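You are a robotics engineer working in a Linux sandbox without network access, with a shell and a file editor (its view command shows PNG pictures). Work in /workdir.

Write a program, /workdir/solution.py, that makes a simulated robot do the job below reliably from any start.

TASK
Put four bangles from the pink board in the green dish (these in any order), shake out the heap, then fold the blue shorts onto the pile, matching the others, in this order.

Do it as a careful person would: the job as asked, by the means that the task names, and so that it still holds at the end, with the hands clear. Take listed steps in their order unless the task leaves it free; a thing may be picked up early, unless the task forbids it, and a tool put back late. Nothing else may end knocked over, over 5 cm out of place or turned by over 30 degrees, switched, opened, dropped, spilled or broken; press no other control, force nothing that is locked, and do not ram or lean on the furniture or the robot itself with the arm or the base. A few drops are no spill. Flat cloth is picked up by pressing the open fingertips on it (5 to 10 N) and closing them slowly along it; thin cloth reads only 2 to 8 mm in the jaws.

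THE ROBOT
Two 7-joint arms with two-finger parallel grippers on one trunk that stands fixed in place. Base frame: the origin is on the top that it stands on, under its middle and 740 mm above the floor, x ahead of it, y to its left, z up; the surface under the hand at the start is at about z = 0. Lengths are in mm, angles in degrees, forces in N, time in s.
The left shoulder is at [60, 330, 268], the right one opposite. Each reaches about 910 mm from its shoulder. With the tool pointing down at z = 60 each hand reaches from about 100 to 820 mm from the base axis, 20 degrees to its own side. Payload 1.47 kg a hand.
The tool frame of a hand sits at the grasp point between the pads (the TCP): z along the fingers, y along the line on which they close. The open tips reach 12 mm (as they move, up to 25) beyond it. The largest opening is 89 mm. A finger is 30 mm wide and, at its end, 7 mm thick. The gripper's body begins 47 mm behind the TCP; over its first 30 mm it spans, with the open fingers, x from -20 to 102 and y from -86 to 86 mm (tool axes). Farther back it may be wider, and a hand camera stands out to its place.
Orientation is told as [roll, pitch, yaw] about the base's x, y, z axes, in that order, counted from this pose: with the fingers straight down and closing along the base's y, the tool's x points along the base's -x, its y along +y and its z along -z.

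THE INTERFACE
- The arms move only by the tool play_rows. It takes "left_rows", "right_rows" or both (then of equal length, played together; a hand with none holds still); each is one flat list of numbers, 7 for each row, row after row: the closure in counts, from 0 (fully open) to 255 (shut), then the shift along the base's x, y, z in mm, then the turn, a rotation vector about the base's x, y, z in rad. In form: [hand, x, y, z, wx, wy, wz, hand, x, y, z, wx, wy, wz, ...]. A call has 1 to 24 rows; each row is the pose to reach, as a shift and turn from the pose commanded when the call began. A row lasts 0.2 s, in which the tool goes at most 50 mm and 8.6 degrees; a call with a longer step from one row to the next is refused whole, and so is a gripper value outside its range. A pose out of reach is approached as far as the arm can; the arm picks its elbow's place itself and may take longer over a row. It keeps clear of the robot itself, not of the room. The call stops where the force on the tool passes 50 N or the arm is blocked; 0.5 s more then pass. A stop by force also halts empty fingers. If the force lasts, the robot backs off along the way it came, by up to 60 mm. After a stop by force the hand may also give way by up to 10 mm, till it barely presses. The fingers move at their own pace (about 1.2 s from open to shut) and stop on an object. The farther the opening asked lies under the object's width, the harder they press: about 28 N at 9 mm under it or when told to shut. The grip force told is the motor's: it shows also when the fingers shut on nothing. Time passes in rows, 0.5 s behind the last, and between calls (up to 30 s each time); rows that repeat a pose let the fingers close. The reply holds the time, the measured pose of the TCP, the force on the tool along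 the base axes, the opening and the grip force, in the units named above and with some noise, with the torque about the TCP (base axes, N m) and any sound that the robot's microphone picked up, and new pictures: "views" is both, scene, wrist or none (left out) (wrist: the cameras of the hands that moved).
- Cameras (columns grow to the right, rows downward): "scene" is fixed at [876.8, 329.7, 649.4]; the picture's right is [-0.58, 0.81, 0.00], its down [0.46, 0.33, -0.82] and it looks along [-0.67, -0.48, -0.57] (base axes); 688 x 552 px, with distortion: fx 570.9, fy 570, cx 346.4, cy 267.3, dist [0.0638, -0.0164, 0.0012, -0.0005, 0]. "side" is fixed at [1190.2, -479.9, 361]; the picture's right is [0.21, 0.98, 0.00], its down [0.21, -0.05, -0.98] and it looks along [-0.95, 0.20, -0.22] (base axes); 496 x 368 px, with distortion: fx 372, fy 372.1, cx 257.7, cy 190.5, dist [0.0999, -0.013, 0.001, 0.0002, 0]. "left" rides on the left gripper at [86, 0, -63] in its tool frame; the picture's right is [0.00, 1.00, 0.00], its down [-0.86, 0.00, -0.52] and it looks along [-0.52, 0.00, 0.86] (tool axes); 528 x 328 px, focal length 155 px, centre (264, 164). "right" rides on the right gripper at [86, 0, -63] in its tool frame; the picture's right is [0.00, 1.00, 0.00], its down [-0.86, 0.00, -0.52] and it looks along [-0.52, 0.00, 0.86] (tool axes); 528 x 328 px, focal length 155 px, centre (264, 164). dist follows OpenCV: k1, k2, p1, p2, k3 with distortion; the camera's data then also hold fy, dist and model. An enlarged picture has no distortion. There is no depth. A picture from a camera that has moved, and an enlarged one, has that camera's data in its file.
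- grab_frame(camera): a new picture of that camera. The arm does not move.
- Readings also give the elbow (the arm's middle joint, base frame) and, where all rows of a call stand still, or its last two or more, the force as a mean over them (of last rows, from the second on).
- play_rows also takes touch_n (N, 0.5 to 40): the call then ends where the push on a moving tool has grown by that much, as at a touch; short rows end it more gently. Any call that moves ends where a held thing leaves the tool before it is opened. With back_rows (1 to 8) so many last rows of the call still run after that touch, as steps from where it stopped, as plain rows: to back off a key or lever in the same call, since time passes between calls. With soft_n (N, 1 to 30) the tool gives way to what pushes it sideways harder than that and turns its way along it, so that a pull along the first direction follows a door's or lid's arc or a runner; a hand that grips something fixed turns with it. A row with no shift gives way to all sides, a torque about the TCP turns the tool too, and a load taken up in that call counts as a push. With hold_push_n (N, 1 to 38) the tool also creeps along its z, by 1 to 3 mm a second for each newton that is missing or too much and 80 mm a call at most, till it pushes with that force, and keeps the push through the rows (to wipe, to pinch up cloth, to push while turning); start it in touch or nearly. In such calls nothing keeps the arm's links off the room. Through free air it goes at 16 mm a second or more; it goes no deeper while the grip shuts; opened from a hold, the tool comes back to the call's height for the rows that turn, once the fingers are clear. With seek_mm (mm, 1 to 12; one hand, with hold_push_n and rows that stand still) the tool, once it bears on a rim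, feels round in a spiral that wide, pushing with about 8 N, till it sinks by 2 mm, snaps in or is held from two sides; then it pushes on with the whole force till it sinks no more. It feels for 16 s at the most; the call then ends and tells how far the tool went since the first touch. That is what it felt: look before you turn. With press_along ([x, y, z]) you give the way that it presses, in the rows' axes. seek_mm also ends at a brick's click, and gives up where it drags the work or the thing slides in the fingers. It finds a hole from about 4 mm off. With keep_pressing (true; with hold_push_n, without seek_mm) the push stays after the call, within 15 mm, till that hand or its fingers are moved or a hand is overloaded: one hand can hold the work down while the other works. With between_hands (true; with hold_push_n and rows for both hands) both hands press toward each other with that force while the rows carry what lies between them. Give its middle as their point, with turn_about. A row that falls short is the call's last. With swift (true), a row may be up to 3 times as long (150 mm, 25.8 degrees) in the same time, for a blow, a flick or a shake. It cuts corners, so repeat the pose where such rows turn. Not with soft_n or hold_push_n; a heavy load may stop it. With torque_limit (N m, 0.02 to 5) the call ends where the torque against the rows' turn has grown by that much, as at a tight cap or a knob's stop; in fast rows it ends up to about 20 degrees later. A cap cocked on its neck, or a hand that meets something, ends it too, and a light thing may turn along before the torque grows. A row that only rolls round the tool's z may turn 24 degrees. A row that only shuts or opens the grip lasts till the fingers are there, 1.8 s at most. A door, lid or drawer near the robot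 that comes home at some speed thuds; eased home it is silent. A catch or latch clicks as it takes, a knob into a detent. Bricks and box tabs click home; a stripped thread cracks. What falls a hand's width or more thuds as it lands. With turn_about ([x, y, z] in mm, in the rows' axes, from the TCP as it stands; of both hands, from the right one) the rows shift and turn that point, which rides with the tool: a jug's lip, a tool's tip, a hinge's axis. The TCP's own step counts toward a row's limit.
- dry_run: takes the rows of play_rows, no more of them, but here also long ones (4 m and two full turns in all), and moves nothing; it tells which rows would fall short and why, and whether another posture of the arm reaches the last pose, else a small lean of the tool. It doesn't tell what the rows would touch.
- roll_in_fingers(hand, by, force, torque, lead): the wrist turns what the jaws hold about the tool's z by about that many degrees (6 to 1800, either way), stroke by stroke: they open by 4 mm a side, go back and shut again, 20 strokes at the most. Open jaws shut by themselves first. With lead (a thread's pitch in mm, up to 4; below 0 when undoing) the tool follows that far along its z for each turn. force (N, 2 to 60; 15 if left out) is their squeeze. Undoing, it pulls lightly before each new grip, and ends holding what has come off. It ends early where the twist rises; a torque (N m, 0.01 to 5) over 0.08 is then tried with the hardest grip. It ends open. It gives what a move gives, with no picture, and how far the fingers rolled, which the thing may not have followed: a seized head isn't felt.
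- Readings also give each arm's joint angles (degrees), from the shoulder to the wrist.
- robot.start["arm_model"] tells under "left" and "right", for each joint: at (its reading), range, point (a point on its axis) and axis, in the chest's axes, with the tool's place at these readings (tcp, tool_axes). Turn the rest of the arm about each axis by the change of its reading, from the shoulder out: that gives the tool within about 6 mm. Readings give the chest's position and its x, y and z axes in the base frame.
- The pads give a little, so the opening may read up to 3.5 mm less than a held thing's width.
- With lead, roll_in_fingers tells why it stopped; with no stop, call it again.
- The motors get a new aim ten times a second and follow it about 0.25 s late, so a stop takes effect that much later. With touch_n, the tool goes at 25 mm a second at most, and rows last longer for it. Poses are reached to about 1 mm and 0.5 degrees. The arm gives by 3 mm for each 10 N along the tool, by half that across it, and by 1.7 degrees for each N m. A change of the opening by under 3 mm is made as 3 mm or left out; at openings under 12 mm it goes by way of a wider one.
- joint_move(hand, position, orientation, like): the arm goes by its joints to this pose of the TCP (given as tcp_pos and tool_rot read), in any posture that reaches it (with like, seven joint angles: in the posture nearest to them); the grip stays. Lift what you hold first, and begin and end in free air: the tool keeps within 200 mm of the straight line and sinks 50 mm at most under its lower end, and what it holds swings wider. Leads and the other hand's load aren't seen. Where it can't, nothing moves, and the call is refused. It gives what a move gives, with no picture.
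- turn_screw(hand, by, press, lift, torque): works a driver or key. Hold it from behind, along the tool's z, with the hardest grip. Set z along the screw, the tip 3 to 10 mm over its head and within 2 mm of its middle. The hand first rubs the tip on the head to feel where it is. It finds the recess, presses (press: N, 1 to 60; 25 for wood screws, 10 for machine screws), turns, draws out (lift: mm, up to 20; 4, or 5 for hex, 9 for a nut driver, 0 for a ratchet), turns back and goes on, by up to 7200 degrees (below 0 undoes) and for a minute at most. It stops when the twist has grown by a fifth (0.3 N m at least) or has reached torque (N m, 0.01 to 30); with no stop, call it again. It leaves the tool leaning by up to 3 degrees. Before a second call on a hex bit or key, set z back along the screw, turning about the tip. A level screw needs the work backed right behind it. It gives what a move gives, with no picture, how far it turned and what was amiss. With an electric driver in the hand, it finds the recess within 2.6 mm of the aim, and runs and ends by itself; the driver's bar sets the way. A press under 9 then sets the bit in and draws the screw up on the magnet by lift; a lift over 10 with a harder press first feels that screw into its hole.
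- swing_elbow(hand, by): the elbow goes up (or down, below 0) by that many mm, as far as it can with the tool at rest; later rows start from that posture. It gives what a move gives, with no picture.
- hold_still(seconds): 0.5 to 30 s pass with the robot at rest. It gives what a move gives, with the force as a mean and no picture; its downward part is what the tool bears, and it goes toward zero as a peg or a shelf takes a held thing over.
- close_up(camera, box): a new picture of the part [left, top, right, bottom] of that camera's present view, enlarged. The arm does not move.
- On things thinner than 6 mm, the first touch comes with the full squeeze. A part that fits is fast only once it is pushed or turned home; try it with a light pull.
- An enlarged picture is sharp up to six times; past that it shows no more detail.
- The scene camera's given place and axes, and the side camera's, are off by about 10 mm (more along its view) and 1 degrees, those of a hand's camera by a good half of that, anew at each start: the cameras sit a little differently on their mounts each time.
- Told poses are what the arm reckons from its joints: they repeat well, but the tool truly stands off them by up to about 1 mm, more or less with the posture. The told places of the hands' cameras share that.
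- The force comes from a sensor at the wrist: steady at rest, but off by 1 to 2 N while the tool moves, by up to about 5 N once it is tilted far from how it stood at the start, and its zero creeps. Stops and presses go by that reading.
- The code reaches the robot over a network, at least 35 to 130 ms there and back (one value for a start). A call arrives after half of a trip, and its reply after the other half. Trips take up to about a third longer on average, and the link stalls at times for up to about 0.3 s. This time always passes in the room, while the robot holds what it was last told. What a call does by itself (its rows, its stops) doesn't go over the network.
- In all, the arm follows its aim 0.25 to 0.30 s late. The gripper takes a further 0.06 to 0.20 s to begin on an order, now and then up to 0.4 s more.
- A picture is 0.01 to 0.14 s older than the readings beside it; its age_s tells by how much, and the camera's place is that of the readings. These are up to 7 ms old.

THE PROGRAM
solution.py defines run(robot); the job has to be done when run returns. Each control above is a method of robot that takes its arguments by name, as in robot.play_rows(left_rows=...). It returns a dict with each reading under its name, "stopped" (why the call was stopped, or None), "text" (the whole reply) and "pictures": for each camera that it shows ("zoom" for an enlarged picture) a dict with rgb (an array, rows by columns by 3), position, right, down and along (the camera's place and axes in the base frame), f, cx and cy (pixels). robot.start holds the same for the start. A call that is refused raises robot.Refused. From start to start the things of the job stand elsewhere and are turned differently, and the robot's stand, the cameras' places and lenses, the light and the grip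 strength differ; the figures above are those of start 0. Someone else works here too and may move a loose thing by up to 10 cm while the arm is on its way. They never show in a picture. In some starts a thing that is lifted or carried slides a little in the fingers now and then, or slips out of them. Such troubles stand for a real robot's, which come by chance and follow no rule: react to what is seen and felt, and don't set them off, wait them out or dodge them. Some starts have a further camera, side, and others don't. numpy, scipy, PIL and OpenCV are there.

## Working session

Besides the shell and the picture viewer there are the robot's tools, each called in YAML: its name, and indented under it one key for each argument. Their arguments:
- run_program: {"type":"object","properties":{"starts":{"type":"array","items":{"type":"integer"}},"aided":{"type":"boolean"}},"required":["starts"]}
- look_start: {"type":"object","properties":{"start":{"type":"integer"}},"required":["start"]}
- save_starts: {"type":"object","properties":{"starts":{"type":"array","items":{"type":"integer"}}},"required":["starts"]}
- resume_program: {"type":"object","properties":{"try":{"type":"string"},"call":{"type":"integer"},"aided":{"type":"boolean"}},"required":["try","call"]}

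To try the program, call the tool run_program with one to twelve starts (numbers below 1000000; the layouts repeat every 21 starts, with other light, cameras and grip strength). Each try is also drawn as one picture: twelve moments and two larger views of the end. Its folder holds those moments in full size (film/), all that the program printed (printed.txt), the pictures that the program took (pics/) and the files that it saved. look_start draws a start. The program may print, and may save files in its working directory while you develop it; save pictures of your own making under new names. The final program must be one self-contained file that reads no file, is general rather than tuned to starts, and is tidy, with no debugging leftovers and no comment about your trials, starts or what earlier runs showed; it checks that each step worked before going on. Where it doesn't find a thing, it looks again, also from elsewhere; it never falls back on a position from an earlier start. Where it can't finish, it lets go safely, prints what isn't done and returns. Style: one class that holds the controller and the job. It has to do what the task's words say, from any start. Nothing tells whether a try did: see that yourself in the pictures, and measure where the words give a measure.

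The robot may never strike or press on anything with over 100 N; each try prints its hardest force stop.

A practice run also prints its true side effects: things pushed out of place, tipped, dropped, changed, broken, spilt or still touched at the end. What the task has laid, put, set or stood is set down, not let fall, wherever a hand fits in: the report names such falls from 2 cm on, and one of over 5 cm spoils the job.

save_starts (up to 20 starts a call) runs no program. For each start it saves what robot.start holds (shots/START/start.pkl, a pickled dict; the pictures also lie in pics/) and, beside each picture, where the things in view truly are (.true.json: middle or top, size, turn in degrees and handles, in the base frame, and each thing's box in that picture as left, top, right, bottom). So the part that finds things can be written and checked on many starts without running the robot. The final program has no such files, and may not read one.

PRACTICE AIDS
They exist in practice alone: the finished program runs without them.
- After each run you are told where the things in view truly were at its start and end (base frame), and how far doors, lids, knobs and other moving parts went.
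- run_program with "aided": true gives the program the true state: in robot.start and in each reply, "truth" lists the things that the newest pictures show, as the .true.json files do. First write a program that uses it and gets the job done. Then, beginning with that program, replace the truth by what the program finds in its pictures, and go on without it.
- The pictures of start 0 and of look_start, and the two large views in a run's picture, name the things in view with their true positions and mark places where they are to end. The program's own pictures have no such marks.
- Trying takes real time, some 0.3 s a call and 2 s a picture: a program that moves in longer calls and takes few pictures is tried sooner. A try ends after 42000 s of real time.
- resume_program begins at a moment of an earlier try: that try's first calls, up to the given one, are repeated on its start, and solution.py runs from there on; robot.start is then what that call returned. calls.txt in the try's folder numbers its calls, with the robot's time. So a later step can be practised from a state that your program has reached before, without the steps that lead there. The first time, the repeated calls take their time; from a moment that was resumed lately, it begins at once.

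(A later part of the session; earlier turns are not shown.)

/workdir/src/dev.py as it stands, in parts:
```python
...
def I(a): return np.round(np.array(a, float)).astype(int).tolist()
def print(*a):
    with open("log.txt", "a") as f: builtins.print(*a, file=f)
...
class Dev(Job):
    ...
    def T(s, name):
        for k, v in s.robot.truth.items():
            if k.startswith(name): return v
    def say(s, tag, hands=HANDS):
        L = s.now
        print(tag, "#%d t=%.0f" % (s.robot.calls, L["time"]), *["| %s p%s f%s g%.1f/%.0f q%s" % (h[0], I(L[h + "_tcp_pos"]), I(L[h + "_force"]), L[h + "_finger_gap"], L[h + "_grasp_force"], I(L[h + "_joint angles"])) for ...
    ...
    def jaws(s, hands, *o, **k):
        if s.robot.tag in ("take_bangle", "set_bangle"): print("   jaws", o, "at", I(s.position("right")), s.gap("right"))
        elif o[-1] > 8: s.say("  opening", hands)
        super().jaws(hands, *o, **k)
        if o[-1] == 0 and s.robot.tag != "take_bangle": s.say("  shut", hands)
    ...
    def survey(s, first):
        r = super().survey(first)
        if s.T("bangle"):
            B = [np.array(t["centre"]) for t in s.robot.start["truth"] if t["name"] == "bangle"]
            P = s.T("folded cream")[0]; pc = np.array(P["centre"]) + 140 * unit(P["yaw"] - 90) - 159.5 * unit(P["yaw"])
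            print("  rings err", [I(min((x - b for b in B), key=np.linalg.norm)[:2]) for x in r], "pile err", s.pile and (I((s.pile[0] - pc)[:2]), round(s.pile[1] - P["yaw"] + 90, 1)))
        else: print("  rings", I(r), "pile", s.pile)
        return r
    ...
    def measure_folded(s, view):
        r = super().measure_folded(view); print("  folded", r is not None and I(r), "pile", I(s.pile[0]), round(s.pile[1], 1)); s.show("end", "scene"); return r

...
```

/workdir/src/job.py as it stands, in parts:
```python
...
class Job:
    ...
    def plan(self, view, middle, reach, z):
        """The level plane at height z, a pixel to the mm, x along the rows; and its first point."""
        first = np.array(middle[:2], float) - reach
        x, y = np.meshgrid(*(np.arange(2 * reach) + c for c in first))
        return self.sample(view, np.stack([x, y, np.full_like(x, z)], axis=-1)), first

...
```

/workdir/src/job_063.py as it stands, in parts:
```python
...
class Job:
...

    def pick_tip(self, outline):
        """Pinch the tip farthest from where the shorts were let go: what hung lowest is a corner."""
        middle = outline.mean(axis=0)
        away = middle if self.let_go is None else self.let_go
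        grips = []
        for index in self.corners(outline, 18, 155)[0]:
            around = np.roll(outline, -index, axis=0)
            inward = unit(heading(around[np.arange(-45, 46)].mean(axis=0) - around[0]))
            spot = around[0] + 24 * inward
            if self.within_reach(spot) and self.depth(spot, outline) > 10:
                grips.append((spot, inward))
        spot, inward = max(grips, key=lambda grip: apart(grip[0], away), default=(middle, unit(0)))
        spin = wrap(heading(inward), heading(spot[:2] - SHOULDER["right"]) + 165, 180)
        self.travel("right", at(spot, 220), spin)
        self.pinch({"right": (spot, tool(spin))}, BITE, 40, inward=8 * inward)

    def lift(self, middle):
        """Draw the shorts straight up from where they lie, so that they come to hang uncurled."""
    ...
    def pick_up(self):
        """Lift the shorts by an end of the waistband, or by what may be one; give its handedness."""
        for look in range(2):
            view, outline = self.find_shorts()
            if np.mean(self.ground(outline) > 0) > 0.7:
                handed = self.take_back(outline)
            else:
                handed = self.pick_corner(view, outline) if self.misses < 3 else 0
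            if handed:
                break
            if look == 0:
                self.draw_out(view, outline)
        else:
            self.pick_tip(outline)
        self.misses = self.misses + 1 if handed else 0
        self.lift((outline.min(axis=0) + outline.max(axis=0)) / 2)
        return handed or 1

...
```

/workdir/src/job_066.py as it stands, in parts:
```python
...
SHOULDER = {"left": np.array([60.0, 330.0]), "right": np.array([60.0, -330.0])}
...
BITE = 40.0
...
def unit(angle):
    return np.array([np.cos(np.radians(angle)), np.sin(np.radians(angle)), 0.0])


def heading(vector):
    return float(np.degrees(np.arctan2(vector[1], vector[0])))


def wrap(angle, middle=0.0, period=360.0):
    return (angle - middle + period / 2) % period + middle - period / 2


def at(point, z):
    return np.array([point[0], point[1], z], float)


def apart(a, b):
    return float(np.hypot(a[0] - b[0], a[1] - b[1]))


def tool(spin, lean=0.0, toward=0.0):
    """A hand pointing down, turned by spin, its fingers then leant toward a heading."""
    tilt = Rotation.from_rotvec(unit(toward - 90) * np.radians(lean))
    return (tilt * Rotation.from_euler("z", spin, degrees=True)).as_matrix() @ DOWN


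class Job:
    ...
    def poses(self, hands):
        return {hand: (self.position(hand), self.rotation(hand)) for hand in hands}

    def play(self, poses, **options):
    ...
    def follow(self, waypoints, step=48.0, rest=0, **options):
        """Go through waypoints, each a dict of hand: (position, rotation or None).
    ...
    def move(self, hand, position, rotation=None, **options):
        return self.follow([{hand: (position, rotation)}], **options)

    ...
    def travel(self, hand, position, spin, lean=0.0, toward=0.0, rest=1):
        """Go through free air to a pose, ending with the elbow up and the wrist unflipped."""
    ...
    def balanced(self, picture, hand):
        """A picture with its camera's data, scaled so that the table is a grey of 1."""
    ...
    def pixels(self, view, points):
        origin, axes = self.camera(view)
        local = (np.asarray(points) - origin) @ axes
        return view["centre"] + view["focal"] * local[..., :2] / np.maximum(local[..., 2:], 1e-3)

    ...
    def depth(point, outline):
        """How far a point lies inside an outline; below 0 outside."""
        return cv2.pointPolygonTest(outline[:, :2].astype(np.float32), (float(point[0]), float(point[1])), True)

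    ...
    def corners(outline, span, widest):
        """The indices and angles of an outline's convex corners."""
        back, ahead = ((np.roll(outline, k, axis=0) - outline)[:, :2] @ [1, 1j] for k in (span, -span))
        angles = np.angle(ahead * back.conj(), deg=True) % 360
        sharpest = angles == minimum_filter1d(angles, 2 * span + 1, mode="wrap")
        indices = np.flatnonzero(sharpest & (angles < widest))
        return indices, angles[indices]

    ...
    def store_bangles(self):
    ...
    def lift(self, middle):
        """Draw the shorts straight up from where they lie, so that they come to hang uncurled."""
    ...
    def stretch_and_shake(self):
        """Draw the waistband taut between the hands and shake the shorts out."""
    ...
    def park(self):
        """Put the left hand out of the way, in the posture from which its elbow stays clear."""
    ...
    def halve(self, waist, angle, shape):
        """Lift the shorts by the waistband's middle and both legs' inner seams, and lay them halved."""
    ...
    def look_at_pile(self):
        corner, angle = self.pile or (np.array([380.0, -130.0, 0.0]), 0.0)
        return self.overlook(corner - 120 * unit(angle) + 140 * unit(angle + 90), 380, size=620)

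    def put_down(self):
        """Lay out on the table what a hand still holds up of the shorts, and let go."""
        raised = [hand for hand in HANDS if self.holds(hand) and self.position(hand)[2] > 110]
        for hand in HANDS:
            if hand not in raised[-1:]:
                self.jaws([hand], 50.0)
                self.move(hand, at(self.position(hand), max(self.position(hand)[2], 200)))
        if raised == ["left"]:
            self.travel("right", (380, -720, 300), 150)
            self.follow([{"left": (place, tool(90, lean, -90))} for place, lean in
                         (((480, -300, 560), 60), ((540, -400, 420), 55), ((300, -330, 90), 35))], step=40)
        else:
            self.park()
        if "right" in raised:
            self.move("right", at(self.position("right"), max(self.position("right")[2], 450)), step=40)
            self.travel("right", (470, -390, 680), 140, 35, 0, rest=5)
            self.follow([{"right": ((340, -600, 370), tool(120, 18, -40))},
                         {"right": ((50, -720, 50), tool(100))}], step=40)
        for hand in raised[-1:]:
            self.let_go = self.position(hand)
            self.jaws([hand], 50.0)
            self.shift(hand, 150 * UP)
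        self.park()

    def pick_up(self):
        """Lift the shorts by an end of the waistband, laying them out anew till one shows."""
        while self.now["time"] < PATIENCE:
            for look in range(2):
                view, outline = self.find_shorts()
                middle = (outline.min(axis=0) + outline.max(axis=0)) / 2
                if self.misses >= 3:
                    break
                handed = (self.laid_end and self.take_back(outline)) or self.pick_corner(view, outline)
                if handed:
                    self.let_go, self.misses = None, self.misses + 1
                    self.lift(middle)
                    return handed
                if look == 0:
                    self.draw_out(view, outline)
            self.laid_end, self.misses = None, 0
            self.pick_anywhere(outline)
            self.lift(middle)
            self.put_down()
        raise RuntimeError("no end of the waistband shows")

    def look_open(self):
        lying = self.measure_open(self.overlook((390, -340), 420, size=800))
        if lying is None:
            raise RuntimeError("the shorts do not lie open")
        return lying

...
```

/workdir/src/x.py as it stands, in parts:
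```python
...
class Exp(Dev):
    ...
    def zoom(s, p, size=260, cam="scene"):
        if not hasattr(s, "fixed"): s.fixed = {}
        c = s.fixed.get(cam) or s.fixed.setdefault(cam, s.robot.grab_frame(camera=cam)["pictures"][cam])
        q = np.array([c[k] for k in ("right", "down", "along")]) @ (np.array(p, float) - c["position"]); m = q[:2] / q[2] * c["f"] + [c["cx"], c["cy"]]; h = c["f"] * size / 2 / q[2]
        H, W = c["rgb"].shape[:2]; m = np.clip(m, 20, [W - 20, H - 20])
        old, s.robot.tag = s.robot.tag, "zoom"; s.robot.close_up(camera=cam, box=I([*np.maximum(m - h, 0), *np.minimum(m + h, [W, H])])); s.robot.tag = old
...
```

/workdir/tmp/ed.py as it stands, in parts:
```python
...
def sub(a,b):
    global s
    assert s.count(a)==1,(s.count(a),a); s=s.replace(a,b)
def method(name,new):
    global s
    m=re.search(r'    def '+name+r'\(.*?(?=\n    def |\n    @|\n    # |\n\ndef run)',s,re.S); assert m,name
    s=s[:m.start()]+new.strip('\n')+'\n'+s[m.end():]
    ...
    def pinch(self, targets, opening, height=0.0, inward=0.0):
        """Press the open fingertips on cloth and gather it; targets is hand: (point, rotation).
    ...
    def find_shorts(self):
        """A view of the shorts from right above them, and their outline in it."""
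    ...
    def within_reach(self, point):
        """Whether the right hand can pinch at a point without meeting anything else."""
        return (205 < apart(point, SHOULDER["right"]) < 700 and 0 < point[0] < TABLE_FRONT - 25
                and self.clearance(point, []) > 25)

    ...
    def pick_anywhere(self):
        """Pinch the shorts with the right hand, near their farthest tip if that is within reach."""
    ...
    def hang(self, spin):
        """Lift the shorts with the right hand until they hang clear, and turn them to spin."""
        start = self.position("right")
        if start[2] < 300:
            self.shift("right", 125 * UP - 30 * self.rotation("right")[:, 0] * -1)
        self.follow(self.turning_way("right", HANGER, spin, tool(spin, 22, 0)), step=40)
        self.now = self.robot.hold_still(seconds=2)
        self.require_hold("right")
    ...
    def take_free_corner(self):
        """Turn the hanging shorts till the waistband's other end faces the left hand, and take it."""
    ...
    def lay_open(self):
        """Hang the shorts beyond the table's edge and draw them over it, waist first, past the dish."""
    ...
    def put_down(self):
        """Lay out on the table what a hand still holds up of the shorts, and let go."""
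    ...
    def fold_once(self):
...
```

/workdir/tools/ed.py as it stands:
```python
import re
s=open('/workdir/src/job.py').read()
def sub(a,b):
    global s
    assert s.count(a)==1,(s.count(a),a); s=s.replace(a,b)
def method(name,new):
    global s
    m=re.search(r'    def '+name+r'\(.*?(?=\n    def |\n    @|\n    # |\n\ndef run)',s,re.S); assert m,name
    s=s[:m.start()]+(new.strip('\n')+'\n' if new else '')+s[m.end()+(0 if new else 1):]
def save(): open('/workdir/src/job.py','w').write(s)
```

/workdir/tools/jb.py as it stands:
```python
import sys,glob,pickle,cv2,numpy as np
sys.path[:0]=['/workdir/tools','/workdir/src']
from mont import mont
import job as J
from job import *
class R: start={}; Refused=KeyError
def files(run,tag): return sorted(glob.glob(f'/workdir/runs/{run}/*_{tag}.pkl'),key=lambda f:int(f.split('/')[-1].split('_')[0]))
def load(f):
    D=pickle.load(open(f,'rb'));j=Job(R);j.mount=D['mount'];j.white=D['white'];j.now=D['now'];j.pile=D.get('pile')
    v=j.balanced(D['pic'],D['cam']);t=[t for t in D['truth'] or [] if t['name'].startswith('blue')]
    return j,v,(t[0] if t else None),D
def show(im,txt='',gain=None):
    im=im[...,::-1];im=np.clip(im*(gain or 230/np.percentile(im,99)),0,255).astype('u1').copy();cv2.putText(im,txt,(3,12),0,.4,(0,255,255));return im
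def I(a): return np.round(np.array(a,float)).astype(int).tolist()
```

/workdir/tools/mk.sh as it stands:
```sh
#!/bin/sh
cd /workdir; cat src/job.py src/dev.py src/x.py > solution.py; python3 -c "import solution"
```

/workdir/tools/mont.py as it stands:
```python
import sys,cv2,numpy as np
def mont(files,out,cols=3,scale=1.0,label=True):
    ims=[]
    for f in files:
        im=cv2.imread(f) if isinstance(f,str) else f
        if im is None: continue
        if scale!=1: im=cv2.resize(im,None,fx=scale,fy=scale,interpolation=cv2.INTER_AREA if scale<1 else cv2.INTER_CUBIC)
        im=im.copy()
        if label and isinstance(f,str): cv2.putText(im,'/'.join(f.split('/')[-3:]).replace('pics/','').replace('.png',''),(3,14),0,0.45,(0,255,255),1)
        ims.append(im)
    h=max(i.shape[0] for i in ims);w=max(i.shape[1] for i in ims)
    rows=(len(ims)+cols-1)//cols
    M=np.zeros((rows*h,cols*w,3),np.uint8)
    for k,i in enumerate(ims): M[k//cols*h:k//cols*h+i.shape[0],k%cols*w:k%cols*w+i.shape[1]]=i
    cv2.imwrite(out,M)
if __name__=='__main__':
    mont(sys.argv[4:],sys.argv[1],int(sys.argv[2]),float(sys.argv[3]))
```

```bash
cd /workdir; sed -n '/def run(s)/,$p' runs/064_start1/solution.py | tail -42 | cut -c1-200; ls runs/064_start1/*.pkl | head -12; ls runs/063_start1/*.pkl | head -12
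```

```text
    def run(s):
        here = os.getcwd().split("/")[-1]; s.n = int(here[:3]); s.start = int(here.split("start")[1])
        if s.start in (3, 5, 9, 12, 7):
            s.reject = True
            return super().run()
        s.toss = True
        s.view("left"); s.park(); s.survey(True)
        globals()["PATIENCE"] = 640
        view, outline = s.find_shorts(); m = (outline.min(axis=0) + outline.max(axis=0)) / 2
        p = m + [20, 30 - s.start * 4, 0]; spin = heading(p[:2] - SHOULDER["right"]) + 150
        s.travel("right", at(p, 220), spin); s.pinch({"right": (p, tool(spin))}, 50.0, 60); s.lift(m); s.hang(140)
        s.jaws(["right"], 50.0); s.say("DROPPED")
        while s.now["time"] < 640:
            try:
                s.put_down(); s.pick_up()
            except s.troubles as t: print("with the shorts:", t)
    toss = False
    def pick_corner(s, view, outline):
        if not s.toss: return super().pick_corner(view, outline)
        s.looks = getattr(s, "looks", 0) + 1
        C = np.array(s.T("blue")[0]["own_corners"])
        print("LOOK", [(round(float(c[0]), 1), "HHWW"[int(np.argmin([apart(c[1], x) for x in C]))] + str(int(min(apart(c[1], x) for x in C)))) for c in s.waist_corners(view, outline)[:3]])
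        s.misses = 3
        return 0
    def pick_up(s):
        if not s.toss: return super().pick_up()
        view, outline = s.find_shorts(); s.pick_corner(view, outline)
        s.pick_anywhere(outline); s.lift((outline.min(axis=0) + outline.max(axis=0)) / 2)
    def measure_folded(s, view):
        r = super().measure_folded(view)
        if s.reject: s.reject = False; return None
        globals()["PATIENCE"] = 0
        return r
runs/064_start1/01_.pkl
runs/064_start1/02_survey.pkl
runs/064_start1/03_survey.pkl
runs/064_start1/04_survey.pkl
runs/064_start1/05_survey.pkl
runs/064_start1/06_survey.pkl
runs/064_start1/07_.pkl
runs/064_start1/08_.pkl
runs/064_start1/09_.pkl
runs/064_start1/10_.pkl
runs/064_start1/11_.pkl
runs/064_start1/12_.pkl
runs/063_start1/01_.pkl
runs/063_start1/02_survey.pkl
runs/063_start1/03_survey.pkl
runs/063_start1/04_survey.pkl
runs/063_start1/05_survey.pkl
runs/063_start1/06_survey.pkl
runs/063_start1/07_.pkl
runs/063_start1/08_.pkl
runs/063_start1/09_.pkl
runs/063_start1/100_take_free_corner.pkl
runs/063_start1/101_take_free_corner.pkl
runs/063_start1/102_take_free_corner.pkl
```

```bash
cd /workdir; cat > tmp/h1.py <<'EOF'
import sys;sys.path[:0]=['/workdir/tools']
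from jb import *
out=[]
for s in (0,1,2,4,6,8,10):
    fs=sorted(glob.glob(f'runs/064_start{s}/*.pkl'),key=lambda f:int(f.split('/')[-1].split('_')[0]))
    Ds=[(f,pickle.load(open(f,'rb'))) for f in fs]
    Z=[(f,D) for f,D in Ds if D['cam']=='right' and D['pic']['f']>165 and D['pic']['position'][2]>300]
    last={}
    for i,(f,D) in enumerate(Z):
        if i+1==len(Z) or Z[i+1][1]['now']['time']-D['now']['time']>12: last[f]=D
    for k,(f,D) in enumerate(list(last.items())[2:5]):
        j,v,t,D=load(f)
        if not t: continue
        im,first=j.plan(v,t['centre'],290,15);im=show(im,f'{s}.{k}')
        for n,c in zip('HHWW',t['own_corners']):
            p=(np.array(c[:2])-first).astype(int);cv2.circle(im,tuple(map(int,p)),14,(0,0,255) if n=='W' else (0,160,0),2)
        out.append(cv2.resize(im,(290,290),interpolation=cv2.INTER_AREA))
mont(out[:20],'tmp/a.png',5)
EOF
python3 tmp/h1.py
```

```text
(no output)
```

View /workdir/tmp/a.png

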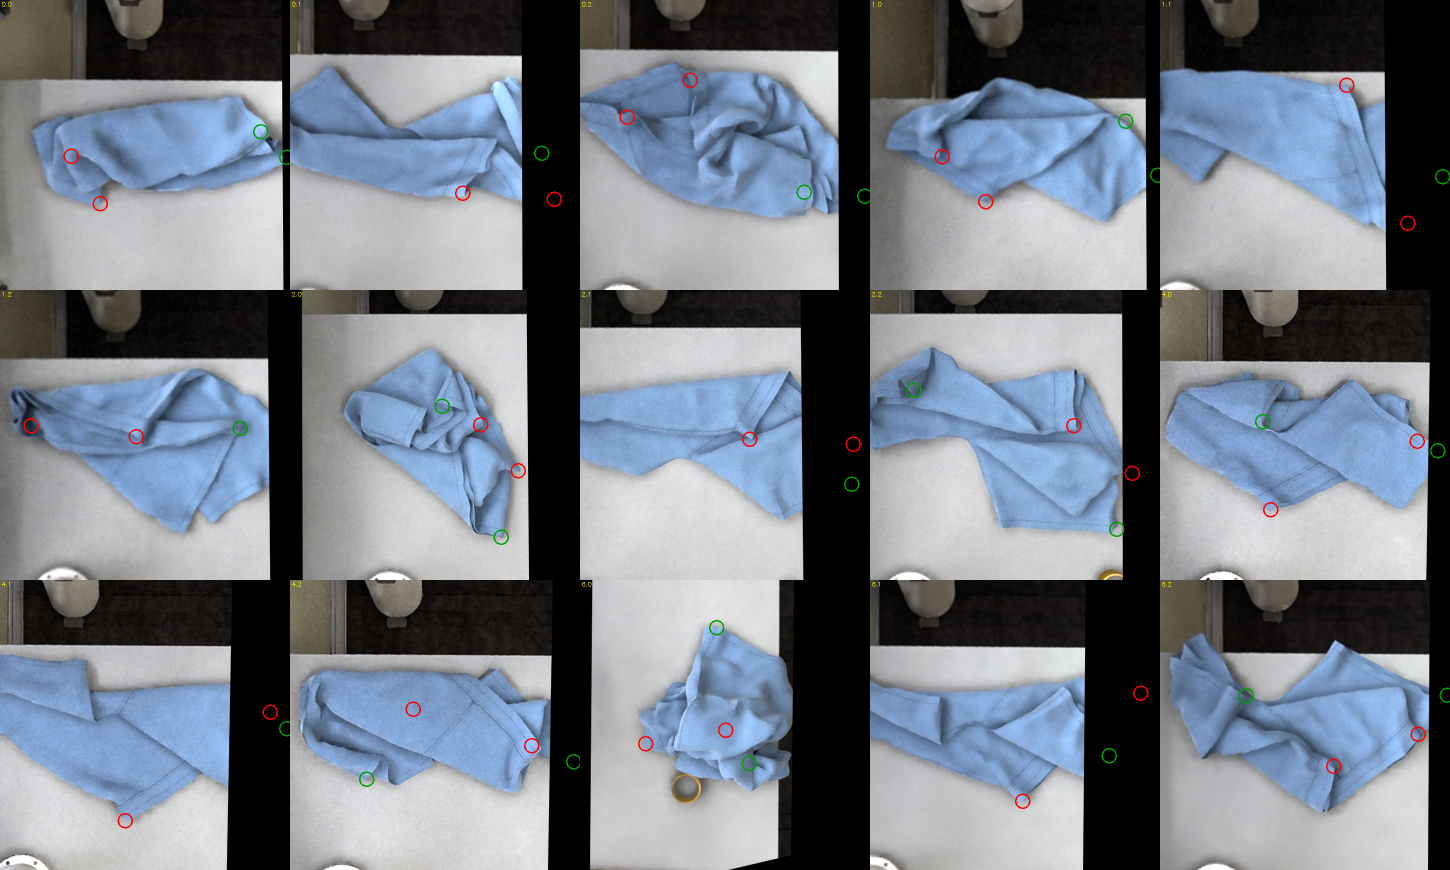

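```bash
cd /workdir; for s in 0 1 2 4 6; do echo $s $(grep LOOK runs/064_start$s/log.txt | head -3 | sed 's/LOOK//;s/ //g'); done; for r in 063_start12 063_start9 063_start5 064_start12; do echo == $r; awk '/^take_back/{c++} c==1' runs/$r/log.txt | grep -E "W2|take_free_corner|stretch_and|  open " | head -8 | sed 's/f\[[^]]*\] //g' | cut -c1-170; done; python3 - <<'EOF'
import sys;sys.path[:0]=['/workdir/tools']
from jb import *
out=[]
for r in ('063_start12','063_start9','063_start5','064_start12'):
    fs=sorted(glob.glob(f'runs/{r}/*.pkl'),key=lambda f:int(f.split('/')[-1].split('_')[0]))
    Ds=[(f,pickle.load(open(f,'rb'))) for f in fs]
    Ds=[(f,D) for f,D in Ds if D['now']['time']>360]
    i=next(i for i,(f,D) in enumerate(Ds) if D['cam']=='left')
    k=i
    while Ds[k][1]['cam']=='left': k+=1
    for m in (i+1,k-2): out.append(cv2.resize(Ds[m][1]['pic']['rgb'][:,130:400,::-1],(230,280)))
    j,v,t,D=load(Ds[k+1][0]); im,first=j.plan(v,(390,-380),330,8); out.append(cv2.resize(show(im,r),(280,280))[:,10:240])
mont(out,'tmp/a.png',6)
EOF
```

```text
0 [(0.1,'H108'),(-2.3,'H130'),(-2.4,'W95')] [(-0.2,'W7'),(-0.2,'W103'),(-1.8,'W15')] [(0.5,'H172'),(0.3,'H171'),(-1.6,'W14')]
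1 [(1.0,'W95'),(-0.8,'W95'),(-1.1,'W7')] [(0.4,'H140'),(0.3,'W122'),(0.0,'W10')] [(0.6,'H169'),(0.1,'H170'),(0.1,'W12')]
2 [(1.0,'H125'),(-0.6,'W86'),(-0.7,'H86')] [(-1.6,'H65'),(-2.8,'H80'),(-3.0,'W5')] [(-0.0,'H153'),(-0.1,'H33'),(-0.6,'H38')]
4 [(-0.6,'W119'),(-1.6,'W122'),(-2.0,'W52')] [(0.3,'W180'),(0.2,'H142'),(-0.1,'W186')] [(1.2,'W5'),(0.9,'H226'),(-0.1,'H225')]
6 [(0.6,'H25'),(0.2,'H27'),(-3.1,'H130')] [(0.2,'W74'),(-0.0,'W16'),(-0.1,'W67')] [(0.9,'W6'),(-0.6,'W3'),(-2.7,'H21')]
== 063_start12
  W2 [373, -302, 305] true [[106, -42, -628], [31, 49, -432], [-10, -2, -18], [-39, 108, -326]]
  W2 [313, -427, 299] true [[102, 81, -628], [-20, 31, -440], [-4, -13, -16], [-99, -5, -330]]
  W2 [315, -428, 298] true [[104, 81, -628], [-20, 30, -442], [-4, -13, -16], [-98, -8, -330]]
  W2 [324, -369, 301] true [[120, 32, -628], [-6, 46, -436], [-8, -7, -18], [-88, 47, -330]]
take_free_corner #293 t=453 | l p[384, -328, 316] g4.2/23 q[51, 29, 9, 107, 158, 65, -168] | r p[420, -419, 630] g6.8/13 q[0, -18, -12, 72, 1, 100, -4]
stretch_and_shake #297 t=460 | l p[419, -282, 529] g4.2/23 q[54, 25, -4, 56, 35, 62, -45] | r p[421, -588, 530] g7.2/14 q[-2, -26, -24, 100, -12, 73, -27]
  open None
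  W2 [459, -270, 321] true [[14, -28, -364], [-73, -26, -393], [-65, 50, -303], [-48, 70, -261]]
== 063_start9
  W2 False true [[-26, -21, -629], [65, 94, -427], [-15, -2, -7], [-6, -45, -362]]
  W2 False true [[-29, -2, -627], [115, 24, -428], [-10, 12, -3], [-33, -16, -362]]
  W2 [365, -395, 268] true [[-20, 11, -629], [110, -28, -434], [2, 14, 2], [-50, 29, -358]]
take_free_corner #267 t=418 | l p[401, -373, 284] g4.8/28 q[56, 40, 5, 94, 159, 63, -167] | r p[420, -420, 630] g5.5/28 q[-18, -17, -1, 72, 8, 101, 125]
stretch_and_shake #272 t=427 | l p[420, -282, 528] g4.4/28 q[58, 25, -11, 56, 39, 62, -47] | r p[420, -601, 531] g5.5/28 q[2, -25, -28, 98, -13, 74, -26]
  open None
  W2 False true [[20, -28, -14], [43, 19, -622], [-94, 18, -623], [101, -19, -470]]
  W2 False true [[36, -10, -8], [43, 20, -622], [-93, 19, -623], [97, 12, -470]]
== 063_start5
  W2 False true [[26, -19, -628], [58, 108, -448], [-2, -2, -27], [12, -34, -346]]
  W2 False true [[16, -28, -628], [118, 43, -461], [3, 9, -24], [-56, -28, -347]]
  W2 False true [[10, -26, -628], [124, -8, -465], [13, 11, -20], [-64, 20, -341]]
  W2 False true [[40, 10, -628], [-86, 12, -472], [4, -13, -23], [82, -44, -339]]
take_free_corner #273 t=453 | l p[379, -170, 220] g88.9/0 q[48, 22, -8, 132, 132, 85, -159] | r p[420, -420, 630] g5.1/27 q[23, -20, -25, 72, -8, 101, -75]
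  W2 False true [[26, -5, -16], [-84, -37, -628], [-8, -128, -628], [12, -38, -474]]
  W2 False true [[22, 7, -16], [-84, -37, -628], [-9, -128, -628], [10, -50, -467]]
  W2 False true [[11, 14, -21], [-84, -37, -628], [33, -110, -628], [30, -33, -467]]
== 064_start12
  W2 [372, -345, 274] true [[115, 1, -628], [1, 64, -452], [-9, -4, -29], [-39, 64, -358]]
  W2 [340, -401, 276] true [[110, 58, -628], [-35, 40, -455], [-5, -16, -26], [-71, 16, -358]]
take_free_corner #274 t=466 | l p[394, -352, 291] g4.2/28 q[43, 37, 19, 99, 155, 62, -173] | r p[420, -420, 630] g4.6/8 q[8, -18, -17, 72, -2, 101, -3]
stretch_and_shake #280 t=475 | l p[419, -283, 529] g4.2/28 q[46, 25, 9, 56, 28, 60, -43] | r p[421, -612, 531] g4.2/28 q[6, -25, -32, 98, -15, 74, -26]
  open ([181, -284, 0], -8, [[210, 153], [286, 237]])
```

View /workdir/tmp/a.png

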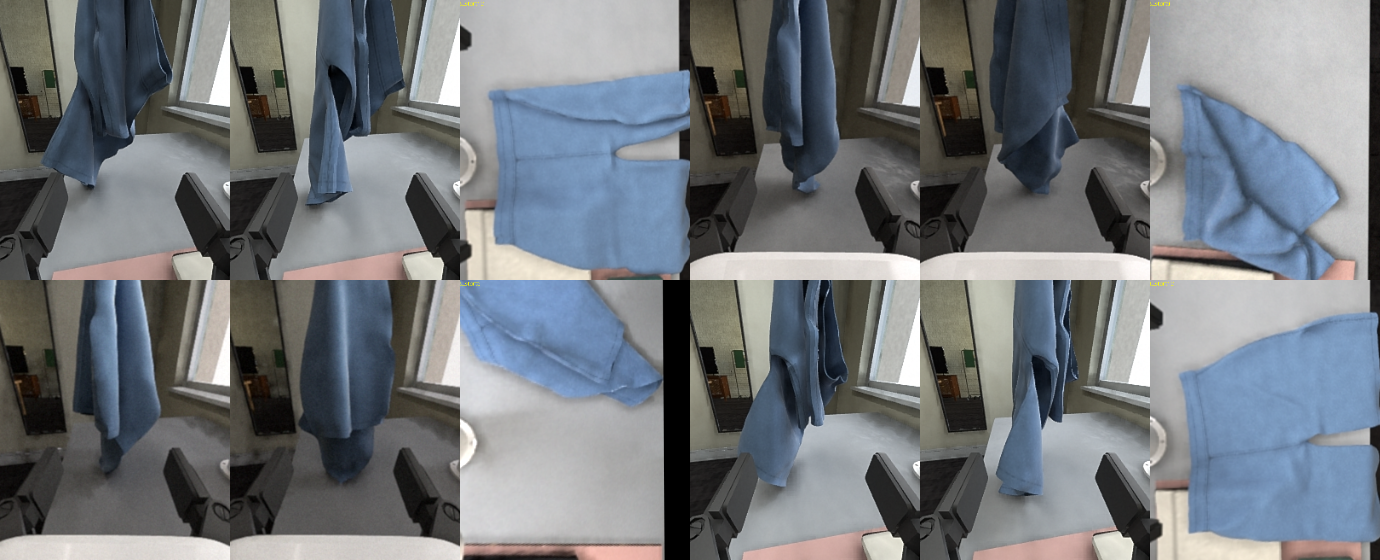

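```bash
cd /workdir
cat > tmp/e68.py <<'EOF'
import sys; sys.path.insert(0,'/workdir/tools')
from ed import *
method("pick_anywhere",'''
    def pick_tip(self, outline):
        """Pinch the tip farthest from where the shorts were let go: what hung lowest is a corner."""
        middle = outline.mean(axis=0)
        away = middle if self.let_go is None else self.let_go
        grips = []
        for index in self.corners(outline, 18, 155)[0]:
            around = np.roll(outline, -index, axis=0)
            inward = unit(heading(around[np.arange(-45, 46)].mean(axis=0) - around[0]))
            spot = around[0] + 26 * inward
            if self.within_reach(spot) and self.depth(spot, outline) > 10:
                grips.append((spot, inward))
        spot, inward = max(grips, key=lambda grip: apart(grip[0], away), default=(middle, unit(0)))
        spin = wrap(heading(inward), heading(spot[:2] - SHOULDER["right"]) + 165, 180)
        self.travel("right", at(spot, 220), spin)
        self.pinch({"right": (spot, tool(spin))}, BITE, 40, inward=8 * inward)
''')
sub("self.pick_anywhere(outline)","self.pick_tip(outline)")
sub('''            self.travel("right", (470, -390, 680), 140, 35, 0, rest=5)
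            self.follow([{"right": ((340, -600, 370), tool(120, 18, -40))},
                         {"right": ((50, -720, 50), tool(100))}], step=40)
''','''            self.travel("right", (540, -340, 690), 150, 35, 0, rest=5)
            self.follow([{"right": (place, tool(*turn))} for place, turn in (
                ((400, -490, 380), (135, 18, -20)), ((190, -620, 120), (115,)), ((-20, -745, 45), (95,)))],
                step=40)
''')
save()
EOF
python3 tmp/e68.py; sed -i 's/pick_anywhere/pick_tip/' src/dev.py; cp src/x0.py src/x.py; cat >> src/x.py <<'EOF'
        s.view("left"); s.park()
        if s.start in (3, 5, 12):
            s.store_bangles()
        else:
            s.survey(True)
        try:
            if s.start in (3, 5, 12):
                try: s.fold_once()
                finally: s.pat()
            elif s.start in (11, 13):
                s.take_free_corner(s.pick_up()); s.stretch_and_shake(); s.lay_open(); s.halve(*s.look_open())
            else:
                s.pick_up()
                if s.start % 4 == 2: s.hang(105)
                s.jaws(["right"], 50.0); s.say("DROPPED")
        except s.troubles as t: print("with the shorts:", t)
        while s.now["time"] < 500:
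            try:
                s.put_down(); s.toss()
            except s.troubles as t: print("with the shorts:", t)
        s.put_down()
    def pat(s):
        corner, angle = s.pile
        for k, (across, opening, push) in enumerate(((165, 30.0, 8), (160, 0.0, 20))):
            p = corner - 245 * unit(angle) + across * unit(angle + 90)
            s.opening["right"] = opening
            s.travel("right", at(p, 170), 180 + angle); s.move("right", at(p, 120), rest=1)
            s.move("right", at(p, 50), step=10, touch_n=3)
            s.play([s.poses(["right"])] * 8, hold_push_n=push, press_along=[0, 0, -1]); s.say("  pressed", ["right"])
            s.move("right", at(p, 170), step=20)
            s.measure_folded(s.look_at_pile()); s.zoom(at(p, 60), 330)
    def toss(s):
        view, outline = s.find_shorts()
        C = np.array(s.T("blue")[0]["own_corners"]); label = lambda p: "HHWW"[int(np.argmin([apart(p, x) for x in C]))] + str(int(min(apart(p, x) for x in C)))
        tips = outline[s.corners(outline, 18, 140)[0]]
        print("LOOK", [label(p) for p in tips], "let go", s.let_go is not None and I(s.let_go))
        whole = s.balanced(s.robot.r.grab_frame(camera="right")["pictures"]["right"], "right")
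        s.robot.tag = "corner"
        for p in tips[:9]:
            half = whole["focal"] * 95 / np.linalg.norm(p - whole["origin"]); lim = np.array([528, 328]); m = np.clip(s.pixels(whole, at(p, 8)), 20, lim - 20)
            s.robot.close_up(camera="right", box=I([*np.maximum(m - half, 0), *np.minimum(m + half, lim)]))
        s.robot.tag = ""
        s.pick_tip(outline); s.lift((outline.min(axis=0) + outline.max(axis=0)) / 2)
EOF
sh tools/mk.sh
```

```text
(no output)
```

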